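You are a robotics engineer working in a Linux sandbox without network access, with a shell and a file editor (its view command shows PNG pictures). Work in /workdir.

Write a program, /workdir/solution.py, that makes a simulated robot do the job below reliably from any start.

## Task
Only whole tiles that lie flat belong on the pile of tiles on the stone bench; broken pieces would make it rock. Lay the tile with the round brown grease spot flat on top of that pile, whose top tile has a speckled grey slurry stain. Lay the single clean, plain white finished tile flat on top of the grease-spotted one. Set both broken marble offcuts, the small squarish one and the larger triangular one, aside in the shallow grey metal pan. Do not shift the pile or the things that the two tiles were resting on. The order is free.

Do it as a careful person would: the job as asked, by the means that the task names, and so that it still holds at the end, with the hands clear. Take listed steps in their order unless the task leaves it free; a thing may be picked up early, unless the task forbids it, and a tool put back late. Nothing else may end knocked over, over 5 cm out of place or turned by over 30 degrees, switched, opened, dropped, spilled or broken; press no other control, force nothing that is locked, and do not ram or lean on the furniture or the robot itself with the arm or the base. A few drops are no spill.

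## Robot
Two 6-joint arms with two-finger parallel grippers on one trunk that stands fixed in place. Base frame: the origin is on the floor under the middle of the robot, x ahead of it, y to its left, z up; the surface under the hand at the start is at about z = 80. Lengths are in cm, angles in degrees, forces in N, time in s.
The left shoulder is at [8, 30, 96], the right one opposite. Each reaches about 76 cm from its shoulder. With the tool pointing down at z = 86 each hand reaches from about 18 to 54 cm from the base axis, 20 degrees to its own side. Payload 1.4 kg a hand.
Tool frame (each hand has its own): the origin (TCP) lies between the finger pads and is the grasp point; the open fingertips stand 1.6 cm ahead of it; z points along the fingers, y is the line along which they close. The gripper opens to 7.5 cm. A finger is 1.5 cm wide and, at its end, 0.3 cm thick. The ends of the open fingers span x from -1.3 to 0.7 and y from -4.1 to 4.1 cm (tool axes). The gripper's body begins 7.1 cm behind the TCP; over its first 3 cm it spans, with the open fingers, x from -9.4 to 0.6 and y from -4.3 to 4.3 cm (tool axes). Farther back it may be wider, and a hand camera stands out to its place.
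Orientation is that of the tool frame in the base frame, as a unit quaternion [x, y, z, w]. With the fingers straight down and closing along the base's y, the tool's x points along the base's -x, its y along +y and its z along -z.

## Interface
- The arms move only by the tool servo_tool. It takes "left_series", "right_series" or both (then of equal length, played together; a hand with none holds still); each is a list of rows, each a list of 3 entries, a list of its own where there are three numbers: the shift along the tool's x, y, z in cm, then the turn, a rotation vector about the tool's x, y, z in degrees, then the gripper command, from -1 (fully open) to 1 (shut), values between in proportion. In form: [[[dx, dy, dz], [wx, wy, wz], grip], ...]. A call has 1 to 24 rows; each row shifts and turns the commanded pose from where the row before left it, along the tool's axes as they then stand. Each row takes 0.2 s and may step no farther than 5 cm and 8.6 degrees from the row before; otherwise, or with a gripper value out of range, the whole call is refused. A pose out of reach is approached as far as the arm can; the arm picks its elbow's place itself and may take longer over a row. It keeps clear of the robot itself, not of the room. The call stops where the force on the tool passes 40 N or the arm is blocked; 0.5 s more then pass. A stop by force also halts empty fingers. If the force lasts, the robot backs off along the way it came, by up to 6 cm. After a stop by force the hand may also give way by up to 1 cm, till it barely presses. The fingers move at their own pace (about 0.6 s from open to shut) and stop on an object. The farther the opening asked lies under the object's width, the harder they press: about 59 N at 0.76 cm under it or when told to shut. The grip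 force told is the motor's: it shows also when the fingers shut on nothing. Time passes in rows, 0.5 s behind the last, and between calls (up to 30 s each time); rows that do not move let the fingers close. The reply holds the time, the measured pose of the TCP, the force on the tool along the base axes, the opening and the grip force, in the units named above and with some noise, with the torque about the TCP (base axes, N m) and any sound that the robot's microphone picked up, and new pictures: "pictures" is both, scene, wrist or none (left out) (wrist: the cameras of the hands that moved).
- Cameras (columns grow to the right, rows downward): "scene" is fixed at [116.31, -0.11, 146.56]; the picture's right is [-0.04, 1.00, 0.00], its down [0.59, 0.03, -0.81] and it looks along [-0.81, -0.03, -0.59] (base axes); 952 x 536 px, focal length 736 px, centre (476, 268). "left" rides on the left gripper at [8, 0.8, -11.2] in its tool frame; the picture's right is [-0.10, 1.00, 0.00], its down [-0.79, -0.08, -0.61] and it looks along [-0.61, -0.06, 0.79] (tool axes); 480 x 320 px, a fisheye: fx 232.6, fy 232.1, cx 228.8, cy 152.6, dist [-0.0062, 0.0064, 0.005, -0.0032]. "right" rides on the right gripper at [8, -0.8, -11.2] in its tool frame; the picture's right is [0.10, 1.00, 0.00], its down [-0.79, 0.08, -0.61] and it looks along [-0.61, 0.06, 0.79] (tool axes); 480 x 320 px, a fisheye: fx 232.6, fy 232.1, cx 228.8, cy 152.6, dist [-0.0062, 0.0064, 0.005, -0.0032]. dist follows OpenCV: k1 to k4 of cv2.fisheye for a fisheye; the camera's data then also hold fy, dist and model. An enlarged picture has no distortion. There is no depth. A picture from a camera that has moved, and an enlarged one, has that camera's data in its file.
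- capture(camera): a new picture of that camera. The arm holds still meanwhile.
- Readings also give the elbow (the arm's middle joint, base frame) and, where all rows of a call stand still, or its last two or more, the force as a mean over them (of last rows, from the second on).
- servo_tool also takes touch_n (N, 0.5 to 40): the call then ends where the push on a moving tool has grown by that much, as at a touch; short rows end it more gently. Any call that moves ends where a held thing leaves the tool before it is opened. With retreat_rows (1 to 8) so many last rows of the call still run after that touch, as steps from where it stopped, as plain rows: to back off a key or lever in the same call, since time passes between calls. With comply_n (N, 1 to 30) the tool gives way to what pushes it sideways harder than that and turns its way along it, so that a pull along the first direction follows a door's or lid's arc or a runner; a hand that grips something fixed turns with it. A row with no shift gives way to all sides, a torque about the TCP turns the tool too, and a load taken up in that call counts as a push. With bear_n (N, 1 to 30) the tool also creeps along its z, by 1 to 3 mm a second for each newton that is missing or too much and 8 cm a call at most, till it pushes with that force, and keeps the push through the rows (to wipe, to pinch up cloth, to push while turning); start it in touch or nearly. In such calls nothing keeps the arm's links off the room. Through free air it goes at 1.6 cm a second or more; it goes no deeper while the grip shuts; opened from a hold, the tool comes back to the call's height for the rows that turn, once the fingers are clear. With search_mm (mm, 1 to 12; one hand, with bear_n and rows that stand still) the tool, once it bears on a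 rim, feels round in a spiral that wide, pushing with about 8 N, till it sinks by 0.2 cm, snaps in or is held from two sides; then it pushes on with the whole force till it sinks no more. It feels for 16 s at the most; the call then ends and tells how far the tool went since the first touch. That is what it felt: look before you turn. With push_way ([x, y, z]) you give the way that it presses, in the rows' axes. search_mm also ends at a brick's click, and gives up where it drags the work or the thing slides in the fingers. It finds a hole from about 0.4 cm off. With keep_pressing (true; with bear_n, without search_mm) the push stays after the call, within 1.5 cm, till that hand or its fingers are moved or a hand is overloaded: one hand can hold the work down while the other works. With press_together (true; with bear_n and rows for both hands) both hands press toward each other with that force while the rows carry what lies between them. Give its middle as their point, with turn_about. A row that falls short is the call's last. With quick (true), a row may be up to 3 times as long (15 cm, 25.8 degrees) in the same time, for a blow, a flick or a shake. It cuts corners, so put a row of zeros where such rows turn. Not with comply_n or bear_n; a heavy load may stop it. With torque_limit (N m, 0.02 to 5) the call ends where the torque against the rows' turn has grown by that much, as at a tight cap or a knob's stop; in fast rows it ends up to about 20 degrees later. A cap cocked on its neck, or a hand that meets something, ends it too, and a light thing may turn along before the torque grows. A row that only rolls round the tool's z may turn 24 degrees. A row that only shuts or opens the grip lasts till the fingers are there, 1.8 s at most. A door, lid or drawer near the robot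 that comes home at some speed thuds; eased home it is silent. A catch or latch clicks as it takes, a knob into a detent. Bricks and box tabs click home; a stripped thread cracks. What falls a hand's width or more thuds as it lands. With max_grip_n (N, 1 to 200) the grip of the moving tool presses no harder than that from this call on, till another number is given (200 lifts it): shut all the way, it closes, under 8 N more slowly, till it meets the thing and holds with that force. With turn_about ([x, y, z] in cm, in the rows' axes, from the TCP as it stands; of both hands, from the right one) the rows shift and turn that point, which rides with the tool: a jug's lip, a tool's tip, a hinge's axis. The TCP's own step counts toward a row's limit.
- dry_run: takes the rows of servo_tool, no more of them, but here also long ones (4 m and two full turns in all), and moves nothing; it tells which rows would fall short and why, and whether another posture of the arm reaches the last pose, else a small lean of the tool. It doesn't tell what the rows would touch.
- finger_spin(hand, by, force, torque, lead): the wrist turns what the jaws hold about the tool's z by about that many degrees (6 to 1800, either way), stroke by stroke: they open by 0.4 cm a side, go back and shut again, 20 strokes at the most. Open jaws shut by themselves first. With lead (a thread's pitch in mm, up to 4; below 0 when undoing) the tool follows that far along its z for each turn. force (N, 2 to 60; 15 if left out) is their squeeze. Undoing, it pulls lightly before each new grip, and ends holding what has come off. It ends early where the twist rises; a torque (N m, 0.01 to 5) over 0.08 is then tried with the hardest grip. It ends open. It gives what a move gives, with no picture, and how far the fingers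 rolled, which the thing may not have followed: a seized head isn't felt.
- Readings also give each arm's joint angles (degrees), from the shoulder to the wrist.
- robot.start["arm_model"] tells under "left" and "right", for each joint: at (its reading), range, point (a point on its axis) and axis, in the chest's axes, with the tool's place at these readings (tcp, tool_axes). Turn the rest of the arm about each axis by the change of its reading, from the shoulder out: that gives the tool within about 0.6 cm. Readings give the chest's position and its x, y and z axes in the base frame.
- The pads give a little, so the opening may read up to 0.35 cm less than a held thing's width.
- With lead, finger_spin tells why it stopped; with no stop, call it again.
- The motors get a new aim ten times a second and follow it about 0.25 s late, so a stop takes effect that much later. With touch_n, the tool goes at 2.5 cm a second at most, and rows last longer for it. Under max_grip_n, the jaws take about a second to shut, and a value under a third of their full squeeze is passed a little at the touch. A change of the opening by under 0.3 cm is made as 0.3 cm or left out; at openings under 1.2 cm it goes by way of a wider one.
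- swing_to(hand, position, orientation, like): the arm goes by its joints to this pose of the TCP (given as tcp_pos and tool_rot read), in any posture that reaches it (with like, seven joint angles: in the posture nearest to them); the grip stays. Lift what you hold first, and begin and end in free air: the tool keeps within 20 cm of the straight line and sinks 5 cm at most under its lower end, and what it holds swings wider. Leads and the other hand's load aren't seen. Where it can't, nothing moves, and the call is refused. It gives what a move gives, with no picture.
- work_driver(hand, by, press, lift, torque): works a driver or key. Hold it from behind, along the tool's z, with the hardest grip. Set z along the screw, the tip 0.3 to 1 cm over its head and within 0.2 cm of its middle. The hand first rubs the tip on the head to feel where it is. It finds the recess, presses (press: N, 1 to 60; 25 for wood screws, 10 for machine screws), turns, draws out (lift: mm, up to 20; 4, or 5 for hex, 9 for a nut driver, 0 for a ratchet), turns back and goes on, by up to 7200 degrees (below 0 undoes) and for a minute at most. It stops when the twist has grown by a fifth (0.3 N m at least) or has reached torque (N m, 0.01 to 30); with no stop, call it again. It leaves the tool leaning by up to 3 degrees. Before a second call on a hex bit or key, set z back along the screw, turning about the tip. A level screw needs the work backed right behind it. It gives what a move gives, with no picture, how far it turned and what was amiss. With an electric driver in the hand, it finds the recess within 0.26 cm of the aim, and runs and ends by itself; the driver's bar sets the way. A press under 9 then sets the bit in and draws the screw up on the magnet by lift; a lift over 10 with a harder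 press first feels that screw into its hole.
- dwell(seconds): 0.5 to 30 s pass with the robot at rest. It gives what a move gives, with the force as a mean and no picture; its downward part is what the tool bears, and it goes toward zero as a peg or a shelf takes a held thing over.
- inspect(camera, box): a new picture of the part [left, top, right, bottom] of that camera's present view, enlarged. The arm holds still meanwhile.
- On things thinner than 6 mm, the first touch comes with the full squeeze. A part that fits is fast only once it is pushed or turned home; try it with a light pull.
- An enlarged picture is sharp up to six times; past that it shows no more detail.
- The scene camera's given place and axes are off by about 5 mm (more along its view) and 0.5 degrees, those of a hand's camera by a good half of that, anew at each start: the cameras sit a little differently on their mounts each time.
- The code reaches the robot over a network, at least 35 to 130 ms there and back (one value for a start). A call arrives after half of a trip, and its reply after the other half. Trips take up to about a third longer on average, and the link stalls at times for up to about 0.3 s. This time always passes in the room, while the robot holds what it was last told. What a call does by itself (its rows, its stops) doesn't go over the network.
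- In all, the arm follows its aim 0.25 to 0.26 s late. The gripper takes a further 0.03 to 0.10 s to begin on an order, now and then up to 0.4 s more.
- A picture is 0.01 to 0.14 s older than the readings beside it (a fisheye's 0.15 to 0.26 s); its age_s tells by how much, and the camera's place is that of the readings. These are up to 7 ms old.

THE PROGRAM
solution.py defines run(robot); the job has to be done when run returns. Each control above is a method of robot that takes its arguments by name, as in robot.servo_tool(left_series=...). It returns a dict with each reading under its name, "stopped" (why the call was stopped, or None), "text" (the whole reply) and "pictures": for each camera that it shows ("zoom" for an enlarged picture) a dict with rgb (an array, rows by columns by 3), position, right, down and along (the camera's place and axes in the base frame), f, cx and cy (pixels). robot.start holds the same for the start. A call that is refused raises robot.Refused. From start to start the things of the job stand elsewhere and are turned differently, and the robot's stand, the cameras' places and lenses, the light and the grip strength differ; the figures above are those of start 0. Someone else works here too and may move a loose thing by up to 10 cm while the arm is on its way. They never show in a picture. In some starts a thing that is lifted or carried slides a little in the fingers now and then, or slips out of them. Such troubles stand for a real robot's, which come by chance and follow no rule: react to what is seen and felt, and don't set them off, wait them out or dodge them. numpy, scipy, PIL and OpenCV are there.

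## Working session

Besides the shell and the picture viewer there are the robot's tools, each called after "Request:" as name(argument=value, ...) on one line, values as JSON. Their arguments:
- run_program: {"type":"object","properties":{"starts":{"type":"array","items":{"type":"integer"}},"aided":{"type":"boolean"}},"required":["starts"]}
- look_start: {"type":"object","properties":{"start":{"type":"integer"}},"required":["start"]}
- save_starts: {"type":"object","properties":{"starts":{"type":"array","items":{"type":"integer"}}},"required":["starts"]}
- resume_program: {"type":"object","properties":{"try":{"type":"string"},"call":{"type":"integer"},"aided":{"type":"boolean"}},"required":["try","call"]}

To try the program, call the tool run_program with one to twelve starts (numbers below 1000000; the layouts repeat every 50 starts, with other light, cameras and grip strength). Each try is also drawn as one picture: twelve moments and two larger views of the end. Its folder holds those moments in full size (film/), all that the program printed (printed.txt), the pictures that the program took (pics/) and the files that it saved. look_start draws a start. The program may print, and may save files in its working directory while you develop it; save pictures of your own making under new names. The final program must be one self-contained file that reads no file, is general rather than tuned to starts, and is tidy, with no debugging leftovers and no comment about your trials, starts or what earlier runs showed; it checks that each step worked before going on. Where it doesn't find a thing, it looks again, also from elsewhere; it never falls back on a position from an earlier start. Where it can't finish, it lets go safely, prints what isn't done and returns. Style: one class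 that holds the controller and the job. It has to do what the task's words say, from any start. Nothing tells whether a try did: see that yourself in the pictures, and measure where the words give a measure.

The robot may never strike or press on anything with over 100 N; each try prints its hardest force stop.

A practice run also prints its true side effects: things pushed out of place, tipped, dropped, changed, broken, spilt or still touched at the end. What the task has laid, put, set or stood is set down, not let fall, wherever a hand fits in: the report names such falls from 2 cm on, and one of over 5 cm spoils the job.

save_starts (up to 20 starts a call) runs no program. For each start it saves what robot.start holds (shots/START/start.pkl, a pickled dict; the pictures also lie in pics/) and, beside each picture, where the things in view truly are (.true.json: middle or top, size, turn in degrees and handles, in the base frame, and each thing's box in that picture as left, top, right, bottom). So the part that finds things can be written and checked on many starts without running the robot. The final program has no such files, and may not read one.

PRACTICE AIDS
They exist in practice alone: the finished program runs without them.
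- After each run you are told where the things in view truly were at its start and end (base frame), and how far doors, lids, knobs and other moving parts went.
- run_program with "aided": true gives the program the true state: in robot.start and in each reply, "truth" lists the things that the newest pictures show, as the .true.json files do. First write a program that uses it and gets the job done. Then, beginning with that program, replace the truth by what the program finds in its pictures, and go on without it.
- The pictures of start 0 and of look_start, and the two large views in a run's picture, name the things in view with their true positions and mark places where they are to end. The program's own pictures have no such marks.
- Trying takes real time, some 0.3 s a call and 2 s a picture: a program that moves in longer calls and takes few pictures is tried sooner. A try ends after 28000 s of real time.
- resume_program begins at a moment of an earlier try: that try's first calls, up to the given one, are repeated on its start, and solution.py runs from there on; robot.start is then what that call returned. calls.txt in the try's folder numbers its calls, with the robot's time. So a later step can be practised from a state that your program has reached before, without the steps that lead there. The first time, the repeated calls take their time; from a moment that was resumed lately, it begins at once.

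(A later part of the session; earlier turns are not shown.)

```bash
cd /workdir && cat src/50_move.py src/60_tiles.py
```

```text
    # -------------------------------------------------------------- moving

    def call(self, control, **arguments):
        self.reply = {**self.reply, **getattr(self.robot, control)(**arguments)}
        return self.reply

    def steer(self, hand, aims, **options):
        """Send the steps from each aim to the next.  False if the hand was stopped on the way."""
        steps = step_between(aims[:-1], aims[1:]).reshape(-1, 2, 3) @ axes(aims[:-1])
        grip = float(np.clip(1 - 2 * self.arms[hand].opening / OPEN, -1, 1))
        rows = [[*step.tolist(), grip] for step in steps]
        for first in range(0, len(rows), 24):
            if self.call("servo_tool", **{hand + "_series": rows[first:first + 24]}, **options)["stopped"]:
                return False
        return True

    def send(self, hand, path, **options):
        """Lead the hand from its present reading through these."""
        return self.steer(hand, self.to_command(hand, np.concatenate([self.reading(hand)[None], path])), **options)

    def bear(self, hand, share):
        """Take up a share of the load's weight, or hand it over, without moving."""
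        before = self.to_command(hand, self.reading(hand))
        self.arms[hand].borne = share
        after = self.to_command(hand, self.reading(hand))
        return self.steer(hand, np.concatenate([before[None], self.between(before, after, 5)]))

    def grip(self, hand, opening, steps=1):
        """Open or shut the fingers on the spot."""
        for value in np.linspace(self.width(hand), opening, steps + 1)[1:]:
            self.arms[hand].opening = value
            self.send(hand, np.array([self.reading(hand)] * 2))

    @staticmethod
    def between(start, end, count):
        return nudged(start, np.linspace(0, 1, count + 1)[1:, None] * step_between(start, end))

    def line(self, hand, goal, pace=2.0, settle=0, **options):
        """Move straight to a true pose, so many cm a row, and then work off the joints' lag."""
        goal = self.to_reading(hand, goal, 3)
        for attempt in range(settle + 1):
            step = step_between(self.reading(hand), goal)
            if attempt and norm(step[:3]) < 0.12 and norm(step[3:]) < 0.5:
                break
            count = int(max(norm(step[:3]), norm(step[3:]) / 2.5) / min(pace, 3.0)) + 1
            if not self.send(hand, self.between(self.reading(hand), goal, count), **options):
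                return False
        return True

    def reach(self, hand, goal, pace=2.0, settle=0):
        if not self.line(hand, goal, pace, settle):
            raise Setback(f"the {hand} hand was stopped: {self.reply['stopped']}")

    def route(self, hand, goal, room):
        """Joint angles along the shortest way to a pose that keeps well clear of everything."""
        arm, here = self.arms[hand], self.tool(hand)
        opening = max(self.width(hand), arm.opening)

        def joints(tool):
            return self.joints_for(hand, self.to_reading(hand, tool, 3))

        def eased(tool):
            options = [shifted(tool, rise * UP - back * tool[:3, 2])
                       for rise, back in ((6, 0), (12, 0), (0, 6), (8, 6), (16, 6))]
            return [[]] + [[joints(option)] for option in options if self.leeway(hand, option) > 0]

        start, end = self.joints_for(hand, self.reading(hand)), joints(goal)
        if np.isnan(start).any():
            start = np.array(self.reply[hand + "_joint angles"])[JOINTS]
        middles = [[], [joints(self.rest_pose(hand))], [(start + end) / 2 - [0, 20, 10, -20, 0, 0]]]
        ways = [np.array([start, *first, *middle, *last, end])
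                for first, middle, last in product(eased(here), middles, eased(goal))]
        ways.sort(key=lambda way: norm(np.diff(way, axis=0)).sum())
        need = np.minimum(self.clearance(hand, np.array([here, goal]), opening, load=arm.load) - 0.2, room)
        best, best_spare = None, -1.0
        for way in ways:
            way = np.concatenate([np.linspace(a, b, int(np.abs(b - a).max() / 4) + 2)
                                  for a, b in zip(way, way[1:])])
            if np.isnan(way).any() or (way[1:] < arm.limits[:, 0] - 3).any() or (way[1:] > arm.limits[:, 1] + 3).any():
                continue
            tools = self.to_true(hand, self.forward(hand, way)[0])
            wanted = np.minimum(room, (need + 0.15 * norm(place(tools)[:, None] - place(tools)[[0, -1]])).min(1))
            spare = (self.clearance(hand, tools, opening, load=arm.load) - wanted).min()
            if spare > best_spare:
                best, best_spare = way, spare
            if spare >= 0:
                break
        if best is None:
            raise Setback(f"the {hand} hand finds no clear way")
        return best

    def travel(self, hand, goal, room=3.0, pace=3.2):
        """Bring the hand to a true pose through free air, by its joints."""
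        way = self.route(hand, goal, room)
        fine = np.concatenate([np.linspace(a, b, 8, endpoint=False) for a, b in zip(way, way[1:])] + [way[-1:]])
        tools = self.forward(hand, fine)[0]
        steps = step_between(tools[:-1], tools[1:])
        rows = np.cumsum(np.maximum(norm(steps[:, :3]), norm(steps[:, 3:]) / 2.2)) / pace
        marks = np.linspace(0, rows[-1], int(rows[-1]) + 2)[1:]
        path = tools[1:][np.minimum(np.searchsorted(rows, marks), len(rows) - 1)]
        if not self.send(hand, path):
            raise Setback(f"the {hand} hand was stopped: {self.reply['stopped']}")
        self.reach(hand, goal)

    def rest_pose(self, hand):
        side = 1 if hand == "left" else -1
        return hand_pose([30, 44 * side, BENCH + 22], 30 * side, 75)

    def rest(self, hand):
        if norm(place(self.tool(hand)) - place(self.rest_pose(hand))) > 4:
            self.travel(hand, self.rest_pose(hand))

    def make_room_for(self, hand):
        other = HANDS[1 - HANDS.index(hand)]
        if self.arms[other].load is None:
            self.rest(other)

    # -------------------------------------------------------------- looking

    def wrist_view(self, hand):
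        return self.view(hand, self.call("capture", camera=hand)["pictures"][hand])

    def zoom_view(self, source, points, margin=20):
        """An enlarged picture of the part of a camera's view that holds these points."""
        whole = self.robot.start["pictures"][source]
        spots = pixels(whole, self.camera(source), points)
        size = np.array(whole["rgb"].shape[1::-1])
        low, high = np.maximum(spots.min(0) - margin, 0), np.minimum(spots.max(0) + margin, size)
        if (high - low < 1.5 * margin).any():
            return None
        box = [int(edge) for edge in (*low, *high)]
        return self.view(source, self.call("inspect", camera=source, box=box)["pictures"]["zoom"])

    def look(self, hand):
        """Update the things, and the arm, from the hand's camera."""
        return self.take_in(self.wrist_view(hand))

    def watch(self, things):
        """Update each of the things from an enlarged scene picture."""
        shares = {}
        for thing in things:
            view = self.zoom_view("scene", apply(self.where(thing), at_height(1.25 * thing.outline, 0)))
            shares.update(self.observe(view, [thing]) if view else {})
        return shares

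    def sight(self, hand, thing, close=False):
        """Make sure with the hand's camera that a thing is where it was.  From close by, the
        fingers and their shadow may hide much of it."""
        if self.look(hand).get(thing.name, close) < (0.3 if close else FOUND):
            raise Setback(f"the {thing.name} is not where it was")

    def approach(self, thing, planner):
        """Bring a hand to where it sees a thing closely, until the plan made from there holds."""
        hand = None
        for _ in range(4):
            plan = planner(thing)
            step = step_between(self.tool(plan.hand), plan.path[0])
            if plan.hand == hand and norm(step[:3]) < 3 and norm(step[3:]) < 15:
                self.arms[hand].opening = plan.opening
                return plan
            hand = plan.hand
            self.make_room_for(hand)
            self.arms[hand].opening = plan.opening
            self.travel(hand, plan.path[0])
            self.sight(hand, thing)
        return plan

    # -------------------------------------------------------------- holding

    def take_hold(self, hand, thing, where, deviations):
        thing.origin, thing.holder, thing.pose = thing.pose, hand, np.linalg.inv(self.tool(hand)) @ where
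        self.arms[hand].load, self.arms[hand].borne = thing, 0.0
        self.set_doubt(thing, deviations)

    def let_go(self, thing, z):
        """Note that a thing now lies flat with its top at height z."""
        where = self.where(thing)
        self.arms[thing.holder].load, thing.holder = None, None
        thing.pose = pose([*place(where)[:2], z], turn(heading(where) * UP))
        self.set_doubt(thing, [0.7, 0.7, 0.1, 0.05, 0.05, 4])

    def check_hold(self, thing):
        """Make sure that a thing is still between the fingers, and see where it has slid to."""
        self.loosen(thing, [0.7, 0.05, 0.7, 3, 5, 3] if thing.name in TILES else [0.4, 0.1, 0.4, 2, 5, 2])
        if thing.name in TILES and self.watch([thing]).get(thing.name, 1) < FOUND:
            self.loosen(thing, [1.5, 0.1, 1.5, 6, 15, 6])
            self.watch([thing])
        self.look(thing.holder)
        if self.width(thing.holder) < 0.4:
            raise Setback(f"the {thing.name} slipped out of the fingers")

    # -------------------------------------------------------------- the tiles

    @staticmethod
    def finger_face():
        z, x = np.meshgrid(np.arange(FINGER_TIP, -6.7, -0.3), np.arange(FINGER_EDGE, -9.5, -0.285))
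        return np.c_[x.ravel(), 0 * x.ravel(), z.ravel()][(x >= np.interp(z, FINGER_Z, FINGER_X)).ravel()]

    def overhang(self, grips):
        """How far a tile must overhang the pile for the lower finger to stay clear of it."""
        points = apply(grips, self.finger_face())
        return np.where(np.abs(points[..., 1]) < 6.6, points[..., 0], -9).max(-1) + 7.5 + 0.7

    def pinches(self, tile, support):
        """Ways to pinch a tile by its faces clear of its support: the tool's pose in the tile's
        axes, the overhang that the lower finger needs on the pile, and a cost."""
        frame, face = levelled(tile.pose), self.finger_face()
        beneath = apply(np.linalg.inv(frame) @ support.pose, at_height(support.outline, 0))[:, :2]
        spots = np.array(list(product(np.arange(-8, -4, 0.2), np.arange(-6.6, 6.7, 0.2), [-SLAB / 2])))
        found = []
        for roll, yaw in product((-90, 90), range(-60, 61, 10)):
            grips = hand_pose(spots, yaw, 0, roll)
            points = apply(grips, face)[..., :2]
            under = outside(TILE, points) < 0
            count = under.sum(1)
            middle = (points * under[..., None]).sum(1) / np.maximum(count, 1)[:, None]
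            spread = (points - middle[:, None]) * under[..., None]
            spread = np.swapaxes(spread, 1, 2) @ spread / np.maximum(count, 1)[:, None, None]
            sag = norm(np.linalg.solve(spread + 1e-3 * np.eye(2), middle[..., None])[..., 0])
            gap, overhang = outside(beneath, points).min(1), self.overhang(grips)
            cost = sag + 40 * np.maximum(0.9 - gap, 0) + 8 * np.maximum(overhang - 3.5, 0)
            usable = (count > 25) & (gap > 0.5) & (overhang < 5.2) & ~(under & (face[:, 2] < -4)).any(1)
            found += [Record(grip=grips[i], overhang=overhang[i], cost=cost[i], pivot=min(7.5, beneath[:, 0].max()))
                      for i in np.flatnonzero(usable)[np.argsort(cost[usable])][:40:4]]
        return found

    def laid_pose(self, overhang, tip=0):
        """Where the tile is to be when it is let go over the pile."""
        return tipped(levelled(self.things[self.top].pose) @ pose([-overhang, 0, SLAB]), 7.5, tip)

    @staticmethod
    def pinch_path(grip):
        """The poses from which a hand looks at a tile and slides on to it."""
        ahead = unit(grip[:3, 2] * [1, 1, 0])
        before = nudged(grip, np.r_[-4.5 * ahead, 4 * np.cross(UP, ahead)])
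        return np.array([shifted(before, 8 * UP), before, grip])

    @staticmethod
    def carry_path(start, end):
        height = max(place(start)[2], place(end)[2]) + 3.5
        return np.array([start, *(shifted(tool, (height - place(tool)[2]) * UP) for tool in (start, end)), end])

    def along(self, corners):
        return np.concatenate([corners[:1], *(self.between(a, b, 6) for a, b in zip(corners, corners[1:]))])

    def tip_costs(self, hand, paths, tiles):
        """The cost of each tilt of a tile, by how near to their stops it brings the joints."""
        spare = np.minimum(self.leeway(hand, paths[..., 1, :, :]), self.leeway(hand, paths[..., 2, :, :], tiles) + 2)
        return 2.5 * TIPS + 3 * np.maximum(6 - spare, 0) + 1000 * (spare < 1.5)

    def plan_tile(self, tile):
        """The cheapest pinch with which one arm can take the tile to the pile.  Where the wrist
        cannot hold the tool level, the tile is tipped as it is taken or laid."""
        frame, plans = levelled(tile.pose), []
        options = self.pinches(tile, self.things[tile.name + " support"])
        takes = np.array([[tipped(frame, option.pivot, tip) for tip in TIPS] for option in options])
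        lays = np.array([[self.laid_pose(option.overhang, tip) for tip in TIPS] for option in options])
        paths = [np.array([[self.pinch_path(where @ option.grip) for where in row]
                           for option, row in zip(options, wheres)]) for wheres in (takes, lays)]
        for hand in HANDS if options else ():
            costs = [self.tip_costs(hand, *ends) for ends in zip(paths, (takes, lays))]
            for option, take, lay, take_cost, lay_cost in zip(options, *paths, *costs):
                for tip, path, cost in zip(TIPS, take, take_cost):
                    detour = norm(step_between(self.tool(hand), path[0])[3:]) > 15
                    plans.append(Record(hand=hand, grip=option.grip, pivot=option.pivot, tip=tip, path=path,
                                        lay=lay[lay_cost.argmin()], opening=min(OPEN, 3.2 + 0.45 * tip),
                                        cost=option.cost + cost + lay_cost.min() + 6 * detour))
        for plan in sorted(plans, key=lambda plan: plan.cost)[:200]:
            load = Record(outline=TILE, pose=np.linalg.inv(plan.grip))
            carry = self.along(self.carry_path(plan.path[2], plan.lay[2]))
            stages = [(self.along(plan.path), plan.opening, None), (carry, SLAB, None),
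                      (carry[4:-4], SLAB, load), (self.along(plan.lay[1:]), 4.0, None)]
            if plan.cost < 1000 and all(
                    self.leeway(plan.hand, path).min() > 0
                    and self.clearance(plan.hand, path, opening, [tile.name], held).min() > 0.4
                    for path, opening, held in stages):
                return plan
        raise Setback(f"no way to pinch the {tile.name}")

    def take_tile(self, tile):
        plan = self.approach(tile, self.plan_tile)
        hand = plan.hand
        for stage, pace in ((1, 2.0), (2, 0.8)):
            path = self.pinch_path(tipped(levelled(tile.pose), plan.pivot, plan.tip) @ plan.grip)
            self.reach(hand, path[stage], pace, settle=3)
            self.sight(hand, tile, close=True)
        self.grip(hand, 0.0, steps=6)
        if not 0.5 < self.width(hand) < 1.4:
            raise Setback(f"the fingers did not close on the {tile.name}")
        self.take_hold(hand, tile, tipped(levelled(tile.pose), plan.pivot, plan.tip), [0.1, 0.2, 0.1, 1, 1, 1])
        self.bear(hand, 1.0)

    def plan_laying(self, tile):
        """Where to let the tile go, as it now sits in the fingers, and by how much it is tipped."""
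        grip = np.linalg.inv(tile.pose)
        wheres = np.array([self.laid_pose(self.overhang(grip), tip) for tip in TIPS])
        best = self.tip_costs(tile.holder, np.array([self.pinch_path(where @ grip) for where in wheres]), wheres).argmin()
        return wheres[best] @ grip, TIPS[best]

    def lay_tile(self, tile):
        hand = tile.holder
        self.reach(hand, self.carry_path(self.tool(hand), self.plan_laying(tile)[0])[1], pace=1.2, settle=1)
        self.check_hold(tile)
        goal = self.plan_laying(tile)[0]
        self.reach(hand, shifted(goal, max(3.5, place(self.tool(hand))[2] - place(goal)[2]) * UP), pace=1.2, settle=1)
        for height in (1.3, 0.0):
            self.check_hold(tile)
            goal, tip = self.plan_laying(tile)
            self.reach(hand, shifted(goal, height * UP), pace=0.8, settle=3)
        self.release_tile(tile, place(self.laid_pose(0))[2], tip)

    def release_tile(self, tile, z, tip):
        hand, here = tile.holder, self.tool(tile.holder)
        self.bear(hand, 0.0)
        self.let_go(tile, z)
        for opening in np.geomspace(1.6, min(OPEN, 4.5 + 0.5 * tip), 4):
            self.grip(hand, opening)
            self.reach(hand, here)
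        for tool in self.pinch_path(here)[1::-1]:
            self.reach(hand, tool, pace=1.2, settle=1)

    def misfit(self, tile):
        """A tile's pose in the axes of the place where it would lie flush on the pile."""
        return np.linalg.inv(self.laid_pose(0)) @ levelled(tile.pose)

    def on_pile(self, tile):
        return tile.holder is None and (np.abs(place(self.misfit(tile))) < [7.0, 5.5, 0.7]).all()

    def plan_push(self, tile):
        """A hand and its way for pushing the side of the tile that juts out most, with the
        sloping edges of both open fingers."""
        normals, plans = outward(TILE), []
        side = (apply(self.misfit(tile), at_height(TILE, 0))[:, :2] @ normals.T).max(0) - (TILE * normals).sum(1)
        normal = normals[side.argmax()]
        edge = pose([*(normal * TILE[0]), 0], turn(np.degrees(np.arctan2(-normal[1], -normal[0])) * UP))
        start = levelled(tile.pose) @ edge
        end = self.laid_pose(0) @ edge @ pose([-0.35, 0, 0])
        end = end @ pose([0, place(np.linalg.inv(end) @ start)[1], 0])
        for hand, pitch in product(HANDS, (52, 48, 56, 60, 44, 66)):
            contact = np.array([np.interp(0.7, FINGER_Z, FINGER_X), 0, 0.7])
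            grip = hand_pose([0, 0, 0], 0, pitch) @ pose(-contact)
            before = start @ pose([-2.0, 0, 0]) @ grip
            path = np.array([shifted(before, 5 * UP), before, end @ grip])
            spare = self.leeway(hand, self.along(path)).min()
            if spare > 0 and self.clearance(hand, self.along(path)[:7], OPEN).min() > 0.5:
                near = norm(place(self.tool(hand)) - place(path[0])) < 4
                plans.append(Record(hand=hand, path=path, opening=OPEN, cost=abs(pitch - 52) - min(spare, 12) - 3 * near))
        if not plans:
            raise Setback(f"no way to push the {tile.name} into line")
        return min(plans, key=lambda plan: plan.cost)

    def push_tile(self, tile):
        plan = self.approach(tile, self.plan_push)
        self.reach(plan.hand, plan.path[1], settle=2)
        self.look(plan.hand)
        plan = self.plan_push(tile)
        self.reach(plan.hand, plan.path[2], pace=0.5, settle=2)
        for tool in plan.path[1::-1]:
            self.reach(plan.hand, tool)
        push = place(plan.path[2]) - place(plan.path[1])
        tile.pose = pose(place(tile.pose) + push * max(0, 1 - 2.0 / norm(push)), axes(self.laid_pose(0)))
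        self.set_doubt(tile, [0.7, 0.7, 0.1, 0.05, 0.05, 3])

    def stack_tile(self, tile):
        if tile.holder is None and not self.on_pile(tile):
            self.take_tile(tile)
        if tile.holder:
            self.lay_tile(tile)
        for _ in range(4):
            if self.watch([tile]).get(tile.name, 0) < FOUND or not self.on_pile(tile):
                raise Setback(f"the {tile.name} is not on the pile")
            if norm(place(self.misfit(tile))[:2]) < 0.9 and abs(heading(self.misfit(tile))) < 4:
                self.stacked.append(tile.name)
                return
            self.push_tile(tile)
        raise Setback(f"the {tile.name} is not in line with the pile")
```

```bash
cd /workdir && cat src/70_offcuts.py src/80_job.py && cat devjob.py lg.sh solution.py
```

```text
    # -------------------------------------------------------------- the offcuts

    @staticmethod
    def clasps(offcut):
        """Ways to take an offcut by its edges, with the fingertips just clear of the bench:
        the tool's pose in the offcut's axes, the width between the jaws, and a cost."""
        normals, found = outward(offcut.outline), []
        for corner, normal in zip(offcut.outline, normals):
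            depths = (corner - offcut.outline) @ normal
            if depths.max() > OPEN - 2:
                continue
            parallel = (normals @ normal).min() < -0.94
            through = np.zeros(2) if parallel else offcut.outline[depths.argmax()]
            middle = through + ((corner - through) @ normal - depths.max() / 2) * normal
            across = np.degrees(np.arctan2(normal[1], normal[0]))
            for side, skew, pitch in product((-90, 90), (0, -11, 11, -22, 22) if parallel else (0, -8, 8),
                                             (90, 80, 70, 60, 53, 46, 100, 112)):
                grip = hand_pose([*middle, 0], across + side + skew, pitch) @ pose([0.1, 0, -1.1])
                tips = apply(grip, np.array([[x, 0, FINGER_TIP] for x in (FINGER_EDGE, FINGER_X[-1])]))
                found.append(Record(grip=shifted(grip, (0.15 - SLAB - tips[:, 2].min()) * UP),
                                    width=depths.max(), slant=0.03 * abs(skew),
                                    cost=0.15 * abs(pitch - 85) + 0.6 * abs(skew)))
        return found

    @staticmethod
    def descent(tools):
        """The poses by which a hand comes down to one near the bench: from where it looks,
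        from where it carries, and lower."""
        path = [shifted(tools, height * UP) for height in (4.0, 2.0, 0.0)]
        return np.stack([path[0] @ pose([0, 0, -5.5]), *path], -3)

    def room_in_pan(self, points, offcut):
        """How far points lie inside the pan's walls and away from the other offcut."""
        room = -outside(self.prism(self.things["pan"])[0], points) - PAN_WALL
        for name in (OFFCUTS.keys() & self.things.keys()) - {offcut.name}:
            room = np.minimum(room, outside(self.prism(self.things[name])[0], points))
        return room

    def in_pan(self, offcut):
        corners = self.prism(offcut)[0]
        return offcut.holder is None and outside(self.prism(self.things["pan"])[0], corners).max() < 0.5

    def plan_stowing(self, hand, offcut, grip, width):
        """The best pose of a hand for setting an offcut down in the pan, with its cost."""
        source, opening = self.where(offcut), width + 1.4
        spots = np.array(list(product(np.arange(-6, 6.1, 0.75), np.arange(-3.75, 3.8, 0.75), [0])))
        spots = apply(self.things["pan"].pose, spots) + (PAN_FLOOR + SLAB + 0.1 - PAN_HEIGHT) * UP
        turns = np.arange(-180, 180, 12)[:, None]
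        wheres = pose(spots, turn((heading(source) + turns[..., None]) * UP))
        fingers = apply(grip, self.finger_points(opening))
        shape = np.concatenate([self.rim(offcut), fingers[fingers[:, 2] < PAN_HEIGHT - SLAB]])
        room = self.room_in_pan(apply(wheres, shape), offcut).min(-1)
        costs = 12 * np.maximum(2.2 - room, 0) + 0.03 * np.abs(turns) + 0.6 * norm(spots - place(source))
        tools, costs = wheres[room > 0.7] @ grip, costs[room > 0.7]
        spare = self.leeway(hand, self.descent(tools)[:, 1::2]).min(-1) if len(tools) else costs
        costs = costs + 1.5 * np.maximum(10 - spare, 0)
        order = np.flatnonzero(spare > 2)[np.argsort(costs[spare > 2])][:400]
        for first in range(0, len(order), 40):
            chosen = order[first:first + 40]
            gaps = self.clearance(hand, self.descent(tools[chosen])[:, 1:], opening, [offcut.name]).min(-1)
            if gaps.max() > 0.6:
                best = chosen[np.argmin(costs[chosen] + 12 * np.maximum(1.5 - gaps, 0) + 1000 * (gaps <= 0.6))]
                return Record(tool=tools[best], cost=costs[best])
        return None

    def plan_offcut(self, offcut):
        """The cheapest clasp with which one arm can take the offcut to the pan."""
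        options, plans = self.clasps(offcut), []
        paths = self.descent(offcut.pose @ np.array([option.grip for option in options]))
        for hand in HANDS:
            detours = norm(step_between(self.tool(hand), paths[:, 0])[:, 3:]) > 15
            spares = self.leeway(hand, paths).min(-1)
            for i, play in product(np.flatnonzero(spares > 2), (2.6, 1.6)):
                opening = min(OPEN, options[i].width + options[i].slant + play)
                gap = self.clearance(hand, paths[i], opening, [offcut.name]).min()
                cost = (options[i].cost + 1.5 * max(10 - spares[i], 0) + 12 * max(1.5 - gap, 0)
                        + 5 * (2.6 - play) + 5 * detours[i])
                if gap > 0.35 + 0.35 * self.caution:
                    plans.append(Record(hand=hand, grip=options[i].grip, width=options[i].width,
                                        opening=opening, path=paths[i], cost=cost))
        complete = []
        for plan in sorted(plans, key=lambda plan: plan.cost)[:80]:
            stowing = self.plan_stowing(plan.hand, offcut, plan.grip, plan.width)
            if stowing:
                plan.cost += stowing.cost
                complete.append(plan)
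            if len(complete) == 6:
                break
        if not complete:
            raise Setback(f"no way to take the {offcut.name} to the pan")
        return min(complete, key=lambda plan: plan.cost)

    def take_offcut(self, offcut):
        plan = self.approach(offcut, self.plan_offcut)
        hand = plan.hand
        for stage, pace in ((1, 2.0), (2, 1.0), (3, 0.7)):
            self.reach(hand, self.descent(offcut.pose @ plan.grip)[stage], pace, settle=stage)
            self.sight(hand, offcut, close=True)
        self.reach(hand, offcut.pose @ plan.grip, pace=0.5, settle=1)
        self.grip(hand, 0.0, steps=4)
        if not -1.0 < self.width(hand) - plan.width < 0.8:
            raise Setback(f"the fingers did not close on the {offcut.name}")
        self.take_hold(hand, offcut, offcut.pose, [0.2, 0.4, 0.2, 1, 1, 4])
        self.arms[hand].borne = 1.0

    def stowing_pose(self, offcut):
        hand = offcut.holder
        stowing = self.plan_stowing(hand, offcut, np.linalg.inv(offcut.pose), self.width(hand))
        if stowing is None:
            raise Setback(f"no way to set the {offcut.name} down in the pan")
        return stowing.tool

    def set_offcut_down(self, offcut, tool):
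        hand, path = offcut.holder, self.descent(tool)
        self.travel(hand, path[1], room=1.2, pace=2.0)
        self.reach(hand, path[2], pace=1.0, settle=1)
        self.reach(hand, path[3], pace=0.7, settle=2)
        self.let_go(offcut, place(tool @ offcut.pose)[2] - 0.1)
        self.grip(hand, min(OPEN, self.width(hand) + 1.4), steps=2)
        for tool in path[1::-1]:
            self.reach(hand, tool, pace=1.2, settle=1)
        return hand

    def stow_offcut(self, offcut):
        if offcut.holder is None:
            self.take_offcut(offcut)
        hand = offcut.holder
        self.reach(hand, shifted(self.tool(hand), (BENCH + SLAB + 4.0 - place(self.where(offcut))[2]) * UP), 1.0, 1)
        self.check_hold(offcut)
        self.travel(hand, self.descent(self.stowing_pose(offcut))[1], room=1.2, pace=2.0)
        self.check_hold(offcut)
        if not (self.confirm_pan(self.wrist_view(hand)) or self.find_pan([*self.sweep(), *self.far_view()])):
            raise Setback("the pan is not where it was")
        self.make_room_for(hand)
        self.set_offcut_down(offcut, self.stowing_pose(offcut))
        self.sight(hand, offcut)
        if not self.in_pan(offcut):
            raise Setback(f"the {offcut.name} is not in the pan")

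    # -------------------------------------------------------------- the job

    def is_done(self, name):
        if name in TILES:
            return name in self.stacked
        return {name, "pan"} <= self.things.keys() and self.in_pan(self.things[name])

    def back_off(self, hand):
        """Open an empty hand and draw it back along its fingers."""
        tool = self.tool(hand)
        if self.clearance(hand, tool, OPEN) < 2:
            self.grip(hand, min(OPEN, self.width(hand) + 2))
            self.line(hand, shifted(tool, 6 * unit(0.2 * UP - tool[:3, 2])), pace=1.0)

    def put_back(self, thing):
        """Set a thing down where it was taken from."""
        if thing.name in OFFCUTS:
            self.set_offcut_down(thing, thing.origin @ np.linalg.inv(thing.pose))
            return
        hand = thing.holder
        for tool in self.carry_path(self.tool(hand), levelled(thing.origin) @ np.linalg.inv(thing.pose))[1:]:
            self.line(hand, tool, pace=1.0, settle=2)
        self.release_tile(thing, place(thing.origin)[2], 0)

    def recover(self, last):
        """After a setback: note what has slipped, free the hands and look everything over."""
        self.call("dwell", seconds=0.5)
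        for hand, arm in self.arms.items():
            if arm.load and self.width(hand) < 0.4:
                self.let_go(arm.load, place(arm.load.origin)[2])
            if arm.load and last:
                self.put_back(arm.load)
        if not any(arm.load for arm in self.arms.values()):
            for hand in HANDS:
                self.back_off(hand)
            self.review()

    def attempt(self, name, tries=3):
        """Bring one thing to its place, starting anew after each setback."""
        for count in range(tries):
            try:
                if count:
                    self.recover(False)
                if self.is_done(name):
                    return
                if not {name, "pan" if name in OFFCUTS else "pile"} <= self.things.keys():
                    raise Setback(f"the {name} or its place was not found")
                (self.stow_offcut if name in OFFCUTS else self.stack_tile)(self.things[name])
                return
            except Setback as setback:
                print("Setback:", setback)
        self.recover(True)

    def left_to_do(self):
        return [name for name in (*OFFCUTS, *TILES) if not self.is_done(name)]

    def work(self):
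        self.survey()
        for self.caution in (1.0, 0.0, 0.0):
            for name in self.left_to_do():
                if name != TILES[1] or self.is_done(TILES[0]):
                    self.attempt(name)
            self.review()
            if not self.left_to_do():
                break
        print("Not done:", self.left_to_do())
import sys;sys.path.insert(0,'/workdir')
from off import *
import os,traceback,copy
def named(lst):
    d={}
    for t in lst:
        n={'slurry-stained tile':'pile','settling pan':'pan','drying rack':'rack','spare polishing wheel':'wheel'}.get(t['name'],t['name'])
        if n=='marble offcut': n='small offcut' if max(t['size'])<5 else 'triangular offcut'
        d[n]=t
    return d
class Dev(TileJob):
    n=0;calls=0;T={};log=[];draw=True
    def call(self,control,**a):
        self.calls+=1
        if self.calls>1500: raise SystemExit('too many calls')
        if not hasattr(self,'cmd'): self.cmd={h:self.reading(h) for h in HANDS};self.soft=[]
        r=super().call(control,**a)
        for h in HANDS:
            for d,w,g in a.get(h+'_series',[]): self.cmd[h]=self.cmd[h]@pose(d,turn(w))
            if h+'_series' in a: self.soft.append((self.calls,h,self.joints_for(h,self.cmd[h]),self.joints_for(h,self.reading(h)),self.strains(h,self.reading(h))[2],place(self.tool(h))))
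        if control in('capture','inspect'):
            if 'truth' in r:
                tr=r['truth'];self.T={**self.T,**named(tr['things'] if isinstance(tr,dict) else tr)}
            self.log.append((control,a,{k:v for k,v in r.items() if k!='text'},self.calls,copy.deepcopy({k:getattr(self,k) for k in('state','doubt','things','arms','stacked','caution','T')})))
        if r.get('stopped'): print('   STOPPED',self.calls,r['stopped'])
        return r
    def err(self,t):
        n={'rack':'rack','wheel':'wheel'}.get(t.kind,t.name)
        if n not in self.T: return ''
        T=self.T[n];w=self.where(t);c=apply(w,np.array([[0,0,-(t.height if t.name!='pile' else 1)/2]]))[0]
        return '%s/%.1f'%(np.round(c-T['centre'],2),(heading(w)+(0 if t.name in OFFCUTS else 90)-T['yaw']+90)%180-90)+(' tilt %.1f/%s'%(np.degrees(np.arccos(min(1,w[2,2]))),T['tilt']) if T['tilt'] or w[2,2]<.9999 else '')
    def observe(self,view,things,**k):
        things=list(things);before={h:self.tool(h) for h in HANDS}
        sh=super().observe(view,things,**k)
        self.n+=1
        if not sh: return sh
        if self.draw: cv2.imwrite('o%04d_%s.jpg'%(self.calls,view.source),overlay(self,view,[t for t in self.things.values() if t.kind!='pan'],2 if view.source!='scene' else 1))
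        print(' obs',self.calls,view.source[0],'' if view.source=='scene' else 'd%.1f'%norm(step_between(before[view.source],self.tool(view.source))[:3]),' | '.join('%s %.2f %s'%(t.name[:4] if t.kind in('marble','offcut') else t.kind,sh[t.name],self.err(t)) for t in things if t.name in sh))
        return sh
    def reach(self,hand,goal,pace=2.,settle=0):
        super().reach(hand,goal,pace,settle)
        print(' reach',hand,'call',self.calls,place(goal),'miss',step_between(goal,self.tool(hand)),'F',self.reply[hand+'_contact_force'],'w',self.width(hand))
    def grip(self,hand,opening,steps=1):
        a=self.tool(hand);super().grip(hand,opening,steps)
        print(' grip',hand,'call',self.calls,opening,'->',self.width(hand),self.reply[hand+'_grip_force'],'moved',step_between(a,self.tool(hand)),'F',self.reply[hand+'_contact_force'])
    def bear(self,hand,share):
        a=self.tool(hand);r=super().bear(hand,share)
        print(' bear',hand,'call',self.calls,share,'moved',step_between(a,self.tool(hand)),'F',self.reply[hand+'_contact_force'],self.reply[hand+'_grip_force']);return r
    def dump(self): pickle.dump((self.robot.start,self.log),open('log.pkl','wb'));pickle.dump(self.soft,open('soft.pkl','wb'))

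    def find_pan(self,views):
        r=super().find_pan(views);print('FIND pan',self.calls,len(views),r,r and self.err(self.things['pan']));return r
    def confirm_pan(self,v):
        r=super().confirm_pan(v);print('FIND confirm pan',self.calls,r,self.dbg,self.err(self.things['pan']));return r
    def find_offcut(self,name,views):
        r=super().find_offcut(name,views);print('FIND',name,self.calls,len(views),r,r and self.err(self.things[name]));return r
    def find_tile(self,name,views):
        r=super().find_tile(name,views);print('FIND',name,self.calls,len(views),r,r and self.err(self.things[name]));return r
for _n in 'take_tile lay_tile release_tile push_tile take_offcut set_offcut_down review put_back attempt'.split():
    def _w(self,*a,_n=_n,**k):
        print('##',_n,self.calls,'t=%.0f'%self.reply['t'],[getattr(x,'name',x) for x in a if not isinstance(x,np.ndarray)]);return getattr(TileJob,_n)(self,*a,**k)
    setattr(Dev,_n,_w)
def devrun(robot,draw=True):
    sys.stdout=open('dev.txt','w',buffering=1)
    j=Dev(robot);j.draw=draw;t0=time.process_time()
    try: j.work()
    except (Exception,SystemExit): traceback.print_exc(file=sys.stdout)
    print('END calls',j.calls,'t=%.0f'%j.reply['t'],'cpu %.0f'%(time.process_time()-t0))
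    j.dump();sys.stdout.close();sys.stdout=sys.__stdout__
    print(''.join(l for l in open('dev.txt') if l.startswith(('Setback','Not done','END','Traceback','   STOP')))[-1200:])

def snap(run,s,call):
    st,log=logged(run,s);j=Dev(Record(start=st));j.draw=False
    for c,a,r,n,d in log:
        if n==call:
            j.__dict__.update(d);j.reply=r;j.calls=n
            return j,j.view(a['camera'],r['pictures']['zoom' if c=='inspect' else a['camera']])
#!/bin/bash
# lg.sh run start [from-pattern]: condensed dev log
cut -c1-${W:-170} /workdir/runs/$1_start$2/dev.txt | awk -v pat="${3:-.}" '$0~pat{p=1} p' | awk '/^## review/{r=1} /^## (take|att|lay|push|rel|set|put)/{r=0} !r||/^##|FIND|Setb|STOP|Error|File/'
import sys;sys.path.insert(0,'/workdir')
from devjob import *
def run(robot): devrun(robot)
```

```bash
cd /workdir && for s in 0 3 6 14 19 25; do echo "=== $s"; awk '/^## push_tile/{p=1} /^## (att|rev|take)/{p=0} p' runs/010_start$s/dev.txt | grep -v "^ obs.* [lr] d" | cut -c1-165; done
```

```text
=== 0
## push_tile 158 t=186 ['grease-spotted tile']
 reach right call 160 [44.39  5.19 96.5 ] miss [-0.08 -0.03  0.51  0.72 -0.24  0.05] F [-0.7, 1.8, 0.2] w 7.49
 reach right call 164 [44.4   5.19 91.48] miss [ 0.02 -0.23 -0.77 -0.5   0.41 -0.33] F [2.2, 5.2, -0.1] w 7.49
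 reach right call 168 [49.4   5.23 91.45] miss [-0.08  0.07  0.03 -0.3   0.27  0.23] F [-2.5, -1.4, 0.6] w 7.49
 reach right call 169 [44.39  5.2  91.47] miss [ 1.17 -0.44 -1.02 -0.49 -0.97 -1.  ] F [4.7, 6.3, 1.4] w 7.49
 reach right call 170 [44.39  5.2  96.47] miss [-0.09 -0.28 -0.39 -0.23 -0.42 -0.44] F [-4.1, -6.6, -4.3] w 7.49
 obs 171 s  grea 0.99 [-0.16  0.14 -0.21]/0.6
## push_tile 220 t=266 ['finished tile']
 reach right call 222 [46.06  4.9  97.53] miss [-0.13 -0.03 -0.26 -0.15  0.23 -0.03] F [3.7, 6.4, 2.9] w 7.49
 reach right call 226 [45.91  4.91 92.39] miss [ 0.05 -0.1  -0.24 -0.27  0.24 -0.02] F [0.7, 2.1, -1.1] w 7.49
 reach right call 230 [49.14  4.94 92.49] miss [ 0.41  0.27  1.32  0.83 -1.73  0.51] F [-3.8, 0.3, 8.0] w 7.49
 reach right call 231 [45.92  4.91 92.41] miss [ 2.39  0.75  0.6   3.19 -4.08 -1.67] F [2.6, 3.6, 7.4] w 7.49
 reach right call 232 [45.92  4.91 97.41] miss [-1.17 -1.05 -2.81 -3.7   5.18  0.21] F [0.7, -1.1, -0.3] w 7.49
 obs 233 s  fini 0.96 [-0.21  0.15 -0.22]/0.3
=== 3
## push_tile 157 t=183 ['grease-spotted tile']
 reach right call 159 [39.99  5.07 96.37] miss [-0.04  0.07  0.01 -0.27 -0.14 -0.12] F [0.5, 2.8, -1.4] w 7.49
 reach right call 163 [40.    5.05 91.36] miss [-0.14  0.11  0.07  0.24  0.09  0.26] F [0.8, -0.1, 3.4] w 7.49
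 reach right call 167 [44.56  5.06 91.4 ] miss [ 0.02 -0.1  -0.33 -0.31  0.62 -0.02] F [-1.3, -0.5, -0.8] w 7.49
 reach right call 168 [40.    5.05 91.35] miss [ 1.06  0.15 -0.32 -0.09 -1.3  -0.75] F [4.5, 5.4, 1.0] w 7.49
 reach right call 169 [40.    5.05 96.35] miss [ 0.03 -0.26 -0.33 -0.22 -0.71 -0.31] F [-0.1, -0.5, -2.0] w 7.49
 obs 170 s  grea 1.00 [-0.08  0.06 -0.36]/-0.4
## push_tile 220 t=264 ['finished tile']
 reach right call 222 [39.12  5.21 97.32] miss [ 0.08  0.1   0.31  0.36 -0.47  0.05] F [-0.2, 0.3, 2.3] w 7.49
 reach right call 226 [39.13  5.22 92.32] miss [-0.05 -0.08 -0.23 -0.08  0.39  0.03] F [-3.2, -5.1, 0.4] w 7.49
 reach right call 230 [44.27  5.28 92.3 ] miss [ 0.14  0.05 -0.03  0.34 -0.02  0.19] F [-3.3, -0.5, 0.6] w 7.49
 reach right call 231 [39.13  5.22 92.34] miss [ 0.86 -0.04 -0.61 -0.37 -0.88 -0.75] F [5.0, 6.9, 0.6] w 7.49
 reach right call 232 [39.13  5.22 97.34] miss [ 0.08 -0.33 -0.35 -0.47 -0.03 -0.41] F [0.3, -1.5, -2.6] w 7.49
 obs 233 s  fini 1.00 [-0.08  0.08 -0.29]/-0.0
=== 6
## push_tile 163 t=191 ['grease-spotted tile']
 reach right call 165 [44.66 -0.07 96.26] miss [ 0.02 -0.05 -0.06  0.06  0.31 -0.11] F [-2.5, -1.1, 0.1] w 7.48
 reach right call 169 [44.68 -0.1  91.23] miss [-0.08 -0.05 -0.23 -0.06  0.19 -0.03] F [-2.5, -1.7, -1.0] w 7.48
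 reach right call 173 [49.74 -0.12 91.31] miss [-0.02 -0.06 -0.1  -0.23  0.26  0.09] F [-5.7, -1.8, 0.1] w 7.48
 reach right call 174 [44.67 -0.11 91.25] miss [ 1.07  0.07 -0.5   0.39 -1.01 -0.57] F [5.2, 5.0, 0.6] w 7.48
 reach right call 175 [44.67 -0.11 96.25] miss [ 0.17 -0.26 -0.52 -0.11 -0.14 -0.51] F [1.9, -0.3, -2.3] w 7.48
 obs 176 s  grea 1.00 [ 0.14 -0.3  -0.43]/0.2
## push_tile 227 t=272 ['finished tile']
 reach right call 229 [44.85 -0.11 97.3 ] miss [-0.03  0.08  0.08  0.23  0.32 -0.24] F [-7.6, -6.8, -3.6] w 7.48
 reach right call 233 [44.88 -0.17 92.22] miss [-0.15 -0.02 -0.27 -0.11  0.23  0.21] F [-2.8, -2.8, -1.0] w 7.48
 reach right call 237 [49.71 -0.15 92.32] miss [-0.05  0.11 -0.09  0.1   0.18  0.17] F [-0.1, 2.5, 1.7] w 7.48
 reach right call 238 [44.88 -0.17 92.24] miss [ 1.   -0.16 -0.54  0.2  -0.74 -0.7 ] F [8.4, 6.8, 0.9] w 7.48
 reach right call 239 [44.88 -0.17 97.24] miss [ 0.03 -0.24 -0.42 -0.23 -0.02 -0.5 ] F [1.4, 0.1, -2.4] w 7.48
 obs 240 s  fini 1.00 [ 0.09 -0.36 -0.34]/-0.1
=== 14
## push_tile 189 t=232 ['grease-spotted tile']
 reach right call 191 [44.92  4.65 96.41] miss [-0.14 -0.07 -0.25 -0.44  0.23  0.34] F [0.0, 1.7, 1.2] w 7.48
 reach right call 195 [44.91  4.63 91.43] miss [-0.14 -0.12 -0.5  -0.24  0.52 -0.22] F [-1.5, -1.3, -1.2] w 7.48
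 reach right call 199 [50.06  4.59 91.4 ] miss [ 0.14  0.08  0.12  0.14 -0.26  0.23] F [5.5, 7.4, 2.5] w 7.48
 reach right call 200 [44.89  4.62 91.45] miss [ 0.99 -0.05 -0.73  0.17 -1.26 -0.66] F [6.1, 5.6, 0.4] w 7.48
 reach right call 201 [44.89  4.62 96.45] miss [-0.02 -0.17 -0.55 -0.6  -0.19 -0.42] F [-0.6, -1.6, -2.7] w 7.48
 obs 202 s  grea 1.00 [ 0.48 -0.41 -0.29]/-0.3
## push_tile 249 t=309 ['finished tile']
 reach right call 251 [44.65  3.99 97.38] miss [ 0.05  0.07  0.3   0.09 -0.18  0.36] F [1.3, 4.0, 1.9] w 7.49
 reach right call 255 [44.65  3.97 92.41] miss [-0.02 -0.08 -0.15 -0.13  0.15 -0.07] F [-2.2, -0.8, -0.3] w 7.49
 reach right call 259 [50.04  4.24 92.37] miss [-0.01  0.05 -0.14  0.01  0.22  0.25] F [-4.4, -1.1, -0.9] w 7.49
 reach right call 260 [44.6   3.96 92.45] miss [ 1.12 -0.35 -0.52 -0.49 -0.88 -1.56] F [5.2, 6.0, 0.9] w 7.49
 reach right call 261 [44.6   3.96 97.45] miss [ 0.01 -0.23 -0.36 -0.43 -0.55 -0.68] F [1.0, 0.3, -1.8] w 7.49
 obs 262 s  fini 1.00 [ 0.41 -0.48 -0.31]/-0.1
=== 19
## push_tile 238 t=319 ['grease-spotted tile']
 reach right call 240 [44.54 10.14 96.19] miss [-0.08 -0.04  0.15  0.37  0.01 -0.02] F [-1.4, -1.1, -2.7] w 7.49
 reach right call 244 [44.6  10.11 91.26] miss [-0.01  0.04  0.29  0.4  -0.02 -0.12] F [-1.6, -1.3, 0.3] w 7.49
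 reach right call 248 [49.78 10.16 91.21] miss [-0.17  0.13 -0.1  -0.12  0.45  0.22] F [-7.7, -5.5, -1.5] w 7.49
 reach right call 249 [44.59 10.12 91.24] miss [ 1.02 -0.42 -0.86 -0.05 -0.18 -0.92] F [5.1, 9.5, -0.1] w 7.49
 reach right call 250 [44.59 10.12 96.24] miss [ 0.1  -0.07 -0.64 -0.49  0.08 -0.49] F [-2.0, -4.1, -3.4] w 7.49
 obs 251 s  grea 1.00 [ 0.01  0.26 -0.29]/-0.0
## push_tile 299 t=403 ['finished tile']
 reach right call 301 [45.03  9.9  97.19] miss [-0.06 -0.04 -0.09 -0.55 -0.03 -0.37] F [3.0, 5.3, 2.2] w 7.49
 reach right call 305 [45.07  9.9  92.25] miss [ 0.03  0.01 -0.05  0.08  0.03  0.21] F [0.6, -0.2, -1.1] w 7.49
 reach right call 309 [49.56  9.98 92.19] miss [ 0.52  0.57  1.6   1.43 -2.03  0.1 ] F [-8.4, -6.6, 3.9] w 7.49
 reach right call 310 [45.07  9.91 92.25] miss [ 0.26 -1.19 -4.39 -3.36  3.21 -1.03] F [5.5, 6.7, -0.4] w 7.49
 reach right call 311 [45.07  9.91 97.25] miss [-0.17 -0.27 -0.16 -0.14  0.72 -0.12] F [-1.7, -4.6, -3.3] w 7.49
 obs 312 s  fini 0.99 [ 0.03  0.21 -0.17]/-0.3
=== 25
## push_tile 194 t=237 ['grease-spotted tile']
 reach right call 196 [49.46  5.15 96.27] miss [-0.01  0.13  0.12  0.13  0.03 -0.03] F [8.5, 10.9, 3.0] w 7.5
 reach right call 200 [49.48  5.19 91.31] miss [ 0.02 -0.03  0.27  0.18 -0.16  0.19] F [5.2, 5.4, 0.6] w 7.5
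 reach right call 204 [54.71  5.23 91.34] miss [ 0.09  0.01 -0.67 -0.45  0.17 -0.01] F [8.3, 8.7, 1.7] w 7.5
 reach right call 205 [49.48  5.18 91.3 ] miss [ 0.77 -0.36 -0.19  0.16 -0.97 -0.97] F [9.7, 9.3, 0.9] w 7.5
 reach right call 206 [49.48  5.18 96.3 ] miss [ 0.03 -0.2  -0.61 -0.6   0.08 -0.4 ] F [6.5, 5.6, 0.4] w 7.5
 obs 207 s  grea 0.99 [ 0.06  0.19 -0.15]/0.1
## push_tile 259 t=320 ['finished tile']
 reach right call 261 [49.35  5.34 97.26] miss [ 0.13  0.04  0.2   0.07 -0.41  0.09] F [-2.9, -2.9, 0.9] w 7.48
 reach right call 265 [49.36  5.37 92.28] miss [-0.07  0.04 -0.18 -0.22  0.05  0.26] F [-2.8, -2.6, 1.3] w 7.48
 reach right call 269 [54.64  5.42 92.29] miss [-0.03  0.22 -0.16  0.24  0.15  0.28] F [-8.9, -6.2, -2.6] w 7.48
 reach right call 270 [49.37  5.42 92.33] miss [ 0.86 -0.6  -0.67 -0.31 -0.41 -1.14] F [6.9, 5.8, 1.3] w 7.48
 reach right call 271 [49.37  5.42 97.33] miss [ 0.06 -0.24 -0.41 -0.79  0.15 -0.59] F [-6.0, -5.5, -4.6] w 7.48
 obs 272 s  fini 1.00 [ 0.07  0.15 -0.05]/-0.1
```

```bash
cd /workdir && cat > t21.py <<'E'
import sys,pickle,numpy as np
np.set_printoptions(precision=2,suppress=True,linewidth=200)
run,s,a,b=sys.argv[1],sys.argv[2],int(sys.argv[3]),int(sys.argv[4])
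for c,h,cmd,rd,load,p in pickle.load(open(f'runs/{run}_start{s}/soft.pkl','rb')):
    if a<=c<=b: print(c,h,p,'cmd-read',cmd-rd,'q',np.round(rd))
E
python t21.py 010 0 221 232; python t21.py 010 19 300 311; awk '/^## release_tile/{p=1} p' runs/010_start0/dev.txt | sed -n '/## push_tile 220/,/reach right call 230/p' | cut -c1-220; grep -n "obs 219" runs/010_start0/dev.txt; ls runs/010_start0 | grep -v "^o0" ; ls runs/010_start0/ | grep "^o02[12]"
```

```text
221 right [45.96  5.16 98.81] cmd-read [-0.35  0.36  0.61 -0.33 -0.18 -0.27] q [ 47.  40.  51.  57. 116.  40.]
222 right [45.93  4.87 97.27] cmd-read [-0.42  0.49 -0.11 -0.07 -0.17 -0.4 ] q [ 46.  41.  53.  55. 116.  39.]
224 right [45.89  4.88 91.47] cmd-read [-0.53 -0.77  0.21 -0.23 -0.42 -0.26] q [ 47.  41.  67.  43. 116.  40.]
225 right [46.02  4.81 92.2 ] cmd-read [-0.35 -1.03  0.28 -0.21 -0.29 -0.07] q [ 46.  40.  67.  43. 116.  40.]
226 right [45.96  4.8  92.15] cmd-read [-0.23 -1.32  0.32 -0.27 -0.25  0.03] q [ 46.  40.  67.  43. 116.  40.]
228 right [48.51  5.07 94.  ] cmd-read [-0.64  0.76 -0.07 -1.22  0.04 -0.47] q [ 44.  44.  56.  47. 114.  38.]
229 right [48.85  5.11 93.91] cmd-read [-0.95  1.92  0.84 -2.6   0.03 -0.55] q [ 44.  45.  54.  48. 115.  37.]
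230 right [49.55  5.21 93.82] cmd-read [-0.96  2.91  1.28 -1.87 -0.23  0.21] q [ 44.  45.  55.  46. 115.  36.]
231 right [48.32  5.66 93.  ] cmd-read [ 0.01  1.97  2.23  3.1  -1.37 -0.09] q [ 46.  40.  65.  38. 117.  40.]
232 right [44.76  3.86 94.59] cmd-read [ 0.1   0.75 -0.19  0.37 -0.21 -0.3 ] q [ 46.  42.  55.  58. 115.  40.]
300 right [45.34 10.14 98.41] cmd-read [ 0.12  0.17  1.26 -0.93  1.37 -0.8 ] q [ 52.  46.  46.  53. 125.  42.]
301 right [44.97  9.86 97.1 ] cmd-read [-0.09 -0.33  2.05 -1.82  0.77 -1.11] q [ 53.  47.  47.  53. 126.  42.]
303 right [44.97  9.83 91.35] cmd-read [-0.37 -1.05  1.58 -1.81  0.27 -1.1 ] q [ 53.  47.  60.  41. 125.  42.]
304 right [45.05  9.86 91.7 ] cmd-read [-0.4  -1.6   1.47 -1.65  0.14 -0.85] q [ 53.  46.  61.  40. 125.  42.]
305 right [45.1   9.92 92.2 ] cmd-read [-0.34 -1.55  1.24 -1.3   0.35 -0.63] q [ 52.  46.  61.  40. 125.  42.]
307 right [48.99 10.32 93.97] cmd-read [-0.87  0.24  1.56 -2.32  0.52 -1.14] q [ 49.  53.  44.  47. 123.  39.]
308 right [49.62 10.37 93.92] cmd-read [-1.06  1.6   2.13 -2.23  0.67 -0.88] q [ 49.  54.  43.  46. 123.  38.]
309 right [50.07 10.55 93.79] cmd-read [-1.21  1.83  4.15 -1.87  0.19 -0.52] q [ 49.  55.  42.  45. 123.  38.]
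310 right [45.33  8.71 87.86] cmd-read [-0.18 -1.63  1.8  -0.69  0.38 -0.56] q [ 51.  50.  61.  40. 124.  42.]
311 right [44.9   9.64 97.09] cmd-read [ 0.09 -1.37  1.28 -1.09  0.84 -0.75] q [ 52.  46.  48.  53. 124.  42.]
## push_tile 220 t=266 ['finished tile']
 reach right call 222 [46.06  4.9  97.53] miss [-0.13 -0.03 -0.26 -0.15  0.23 -0.03] F [3.7, 6.4, 2.9] w 7.49
 obs 223 r d0.3 grea 1.00 [-0.2   0.23 -0.11]/0.6 | fini 0.62 [-0.27  0.14 -0.21]/-0.3
 obs 223 r d0.0 rack 0.89 [-0.17 -0.3  -0.11]/0.1
 obs 223 r d0.0 wheel 0.95 [-0.43  0.21 -0.08]/0.1
 reach right call 226 [45.91  4.91 92.39] miss [ 0.05 -0.1  -0.24 -0.27  0.24 -0.02] F [0.7, 2.1, -1.1] w 7.49
 obs 227 r d0.4 grea 0.47 [-0.18  0.23 -0.1 ]/0.7 | fini 0.98 [-0.25  0.14 -0.19]/-0.3
 obs 227 r d0.0 rack 0.78 [-0.16 -0.3  -0.12]/0.1
 obs 227 r d0.0 wheel 0.95 [-0.43  0.2  -0.08]/0.1
 obs 227 r d0.1 tria 1.00 [ 0.45 -0.06 -0.14]/-0.3
 reach right call 230 [49.14  4.94 92.49] miss [ 0.41  0.27  1.32  0.83 -1.73  0.51] F [-3.8, 0.3, 8.0] w 7.49
calls.txt
dev.txt
film
film.png
log.pkl
pics
printed.txt
soft.pkl
solution.py
o0220_scene.jpg
o0223_right.jpg
o0227_right.jpg
```

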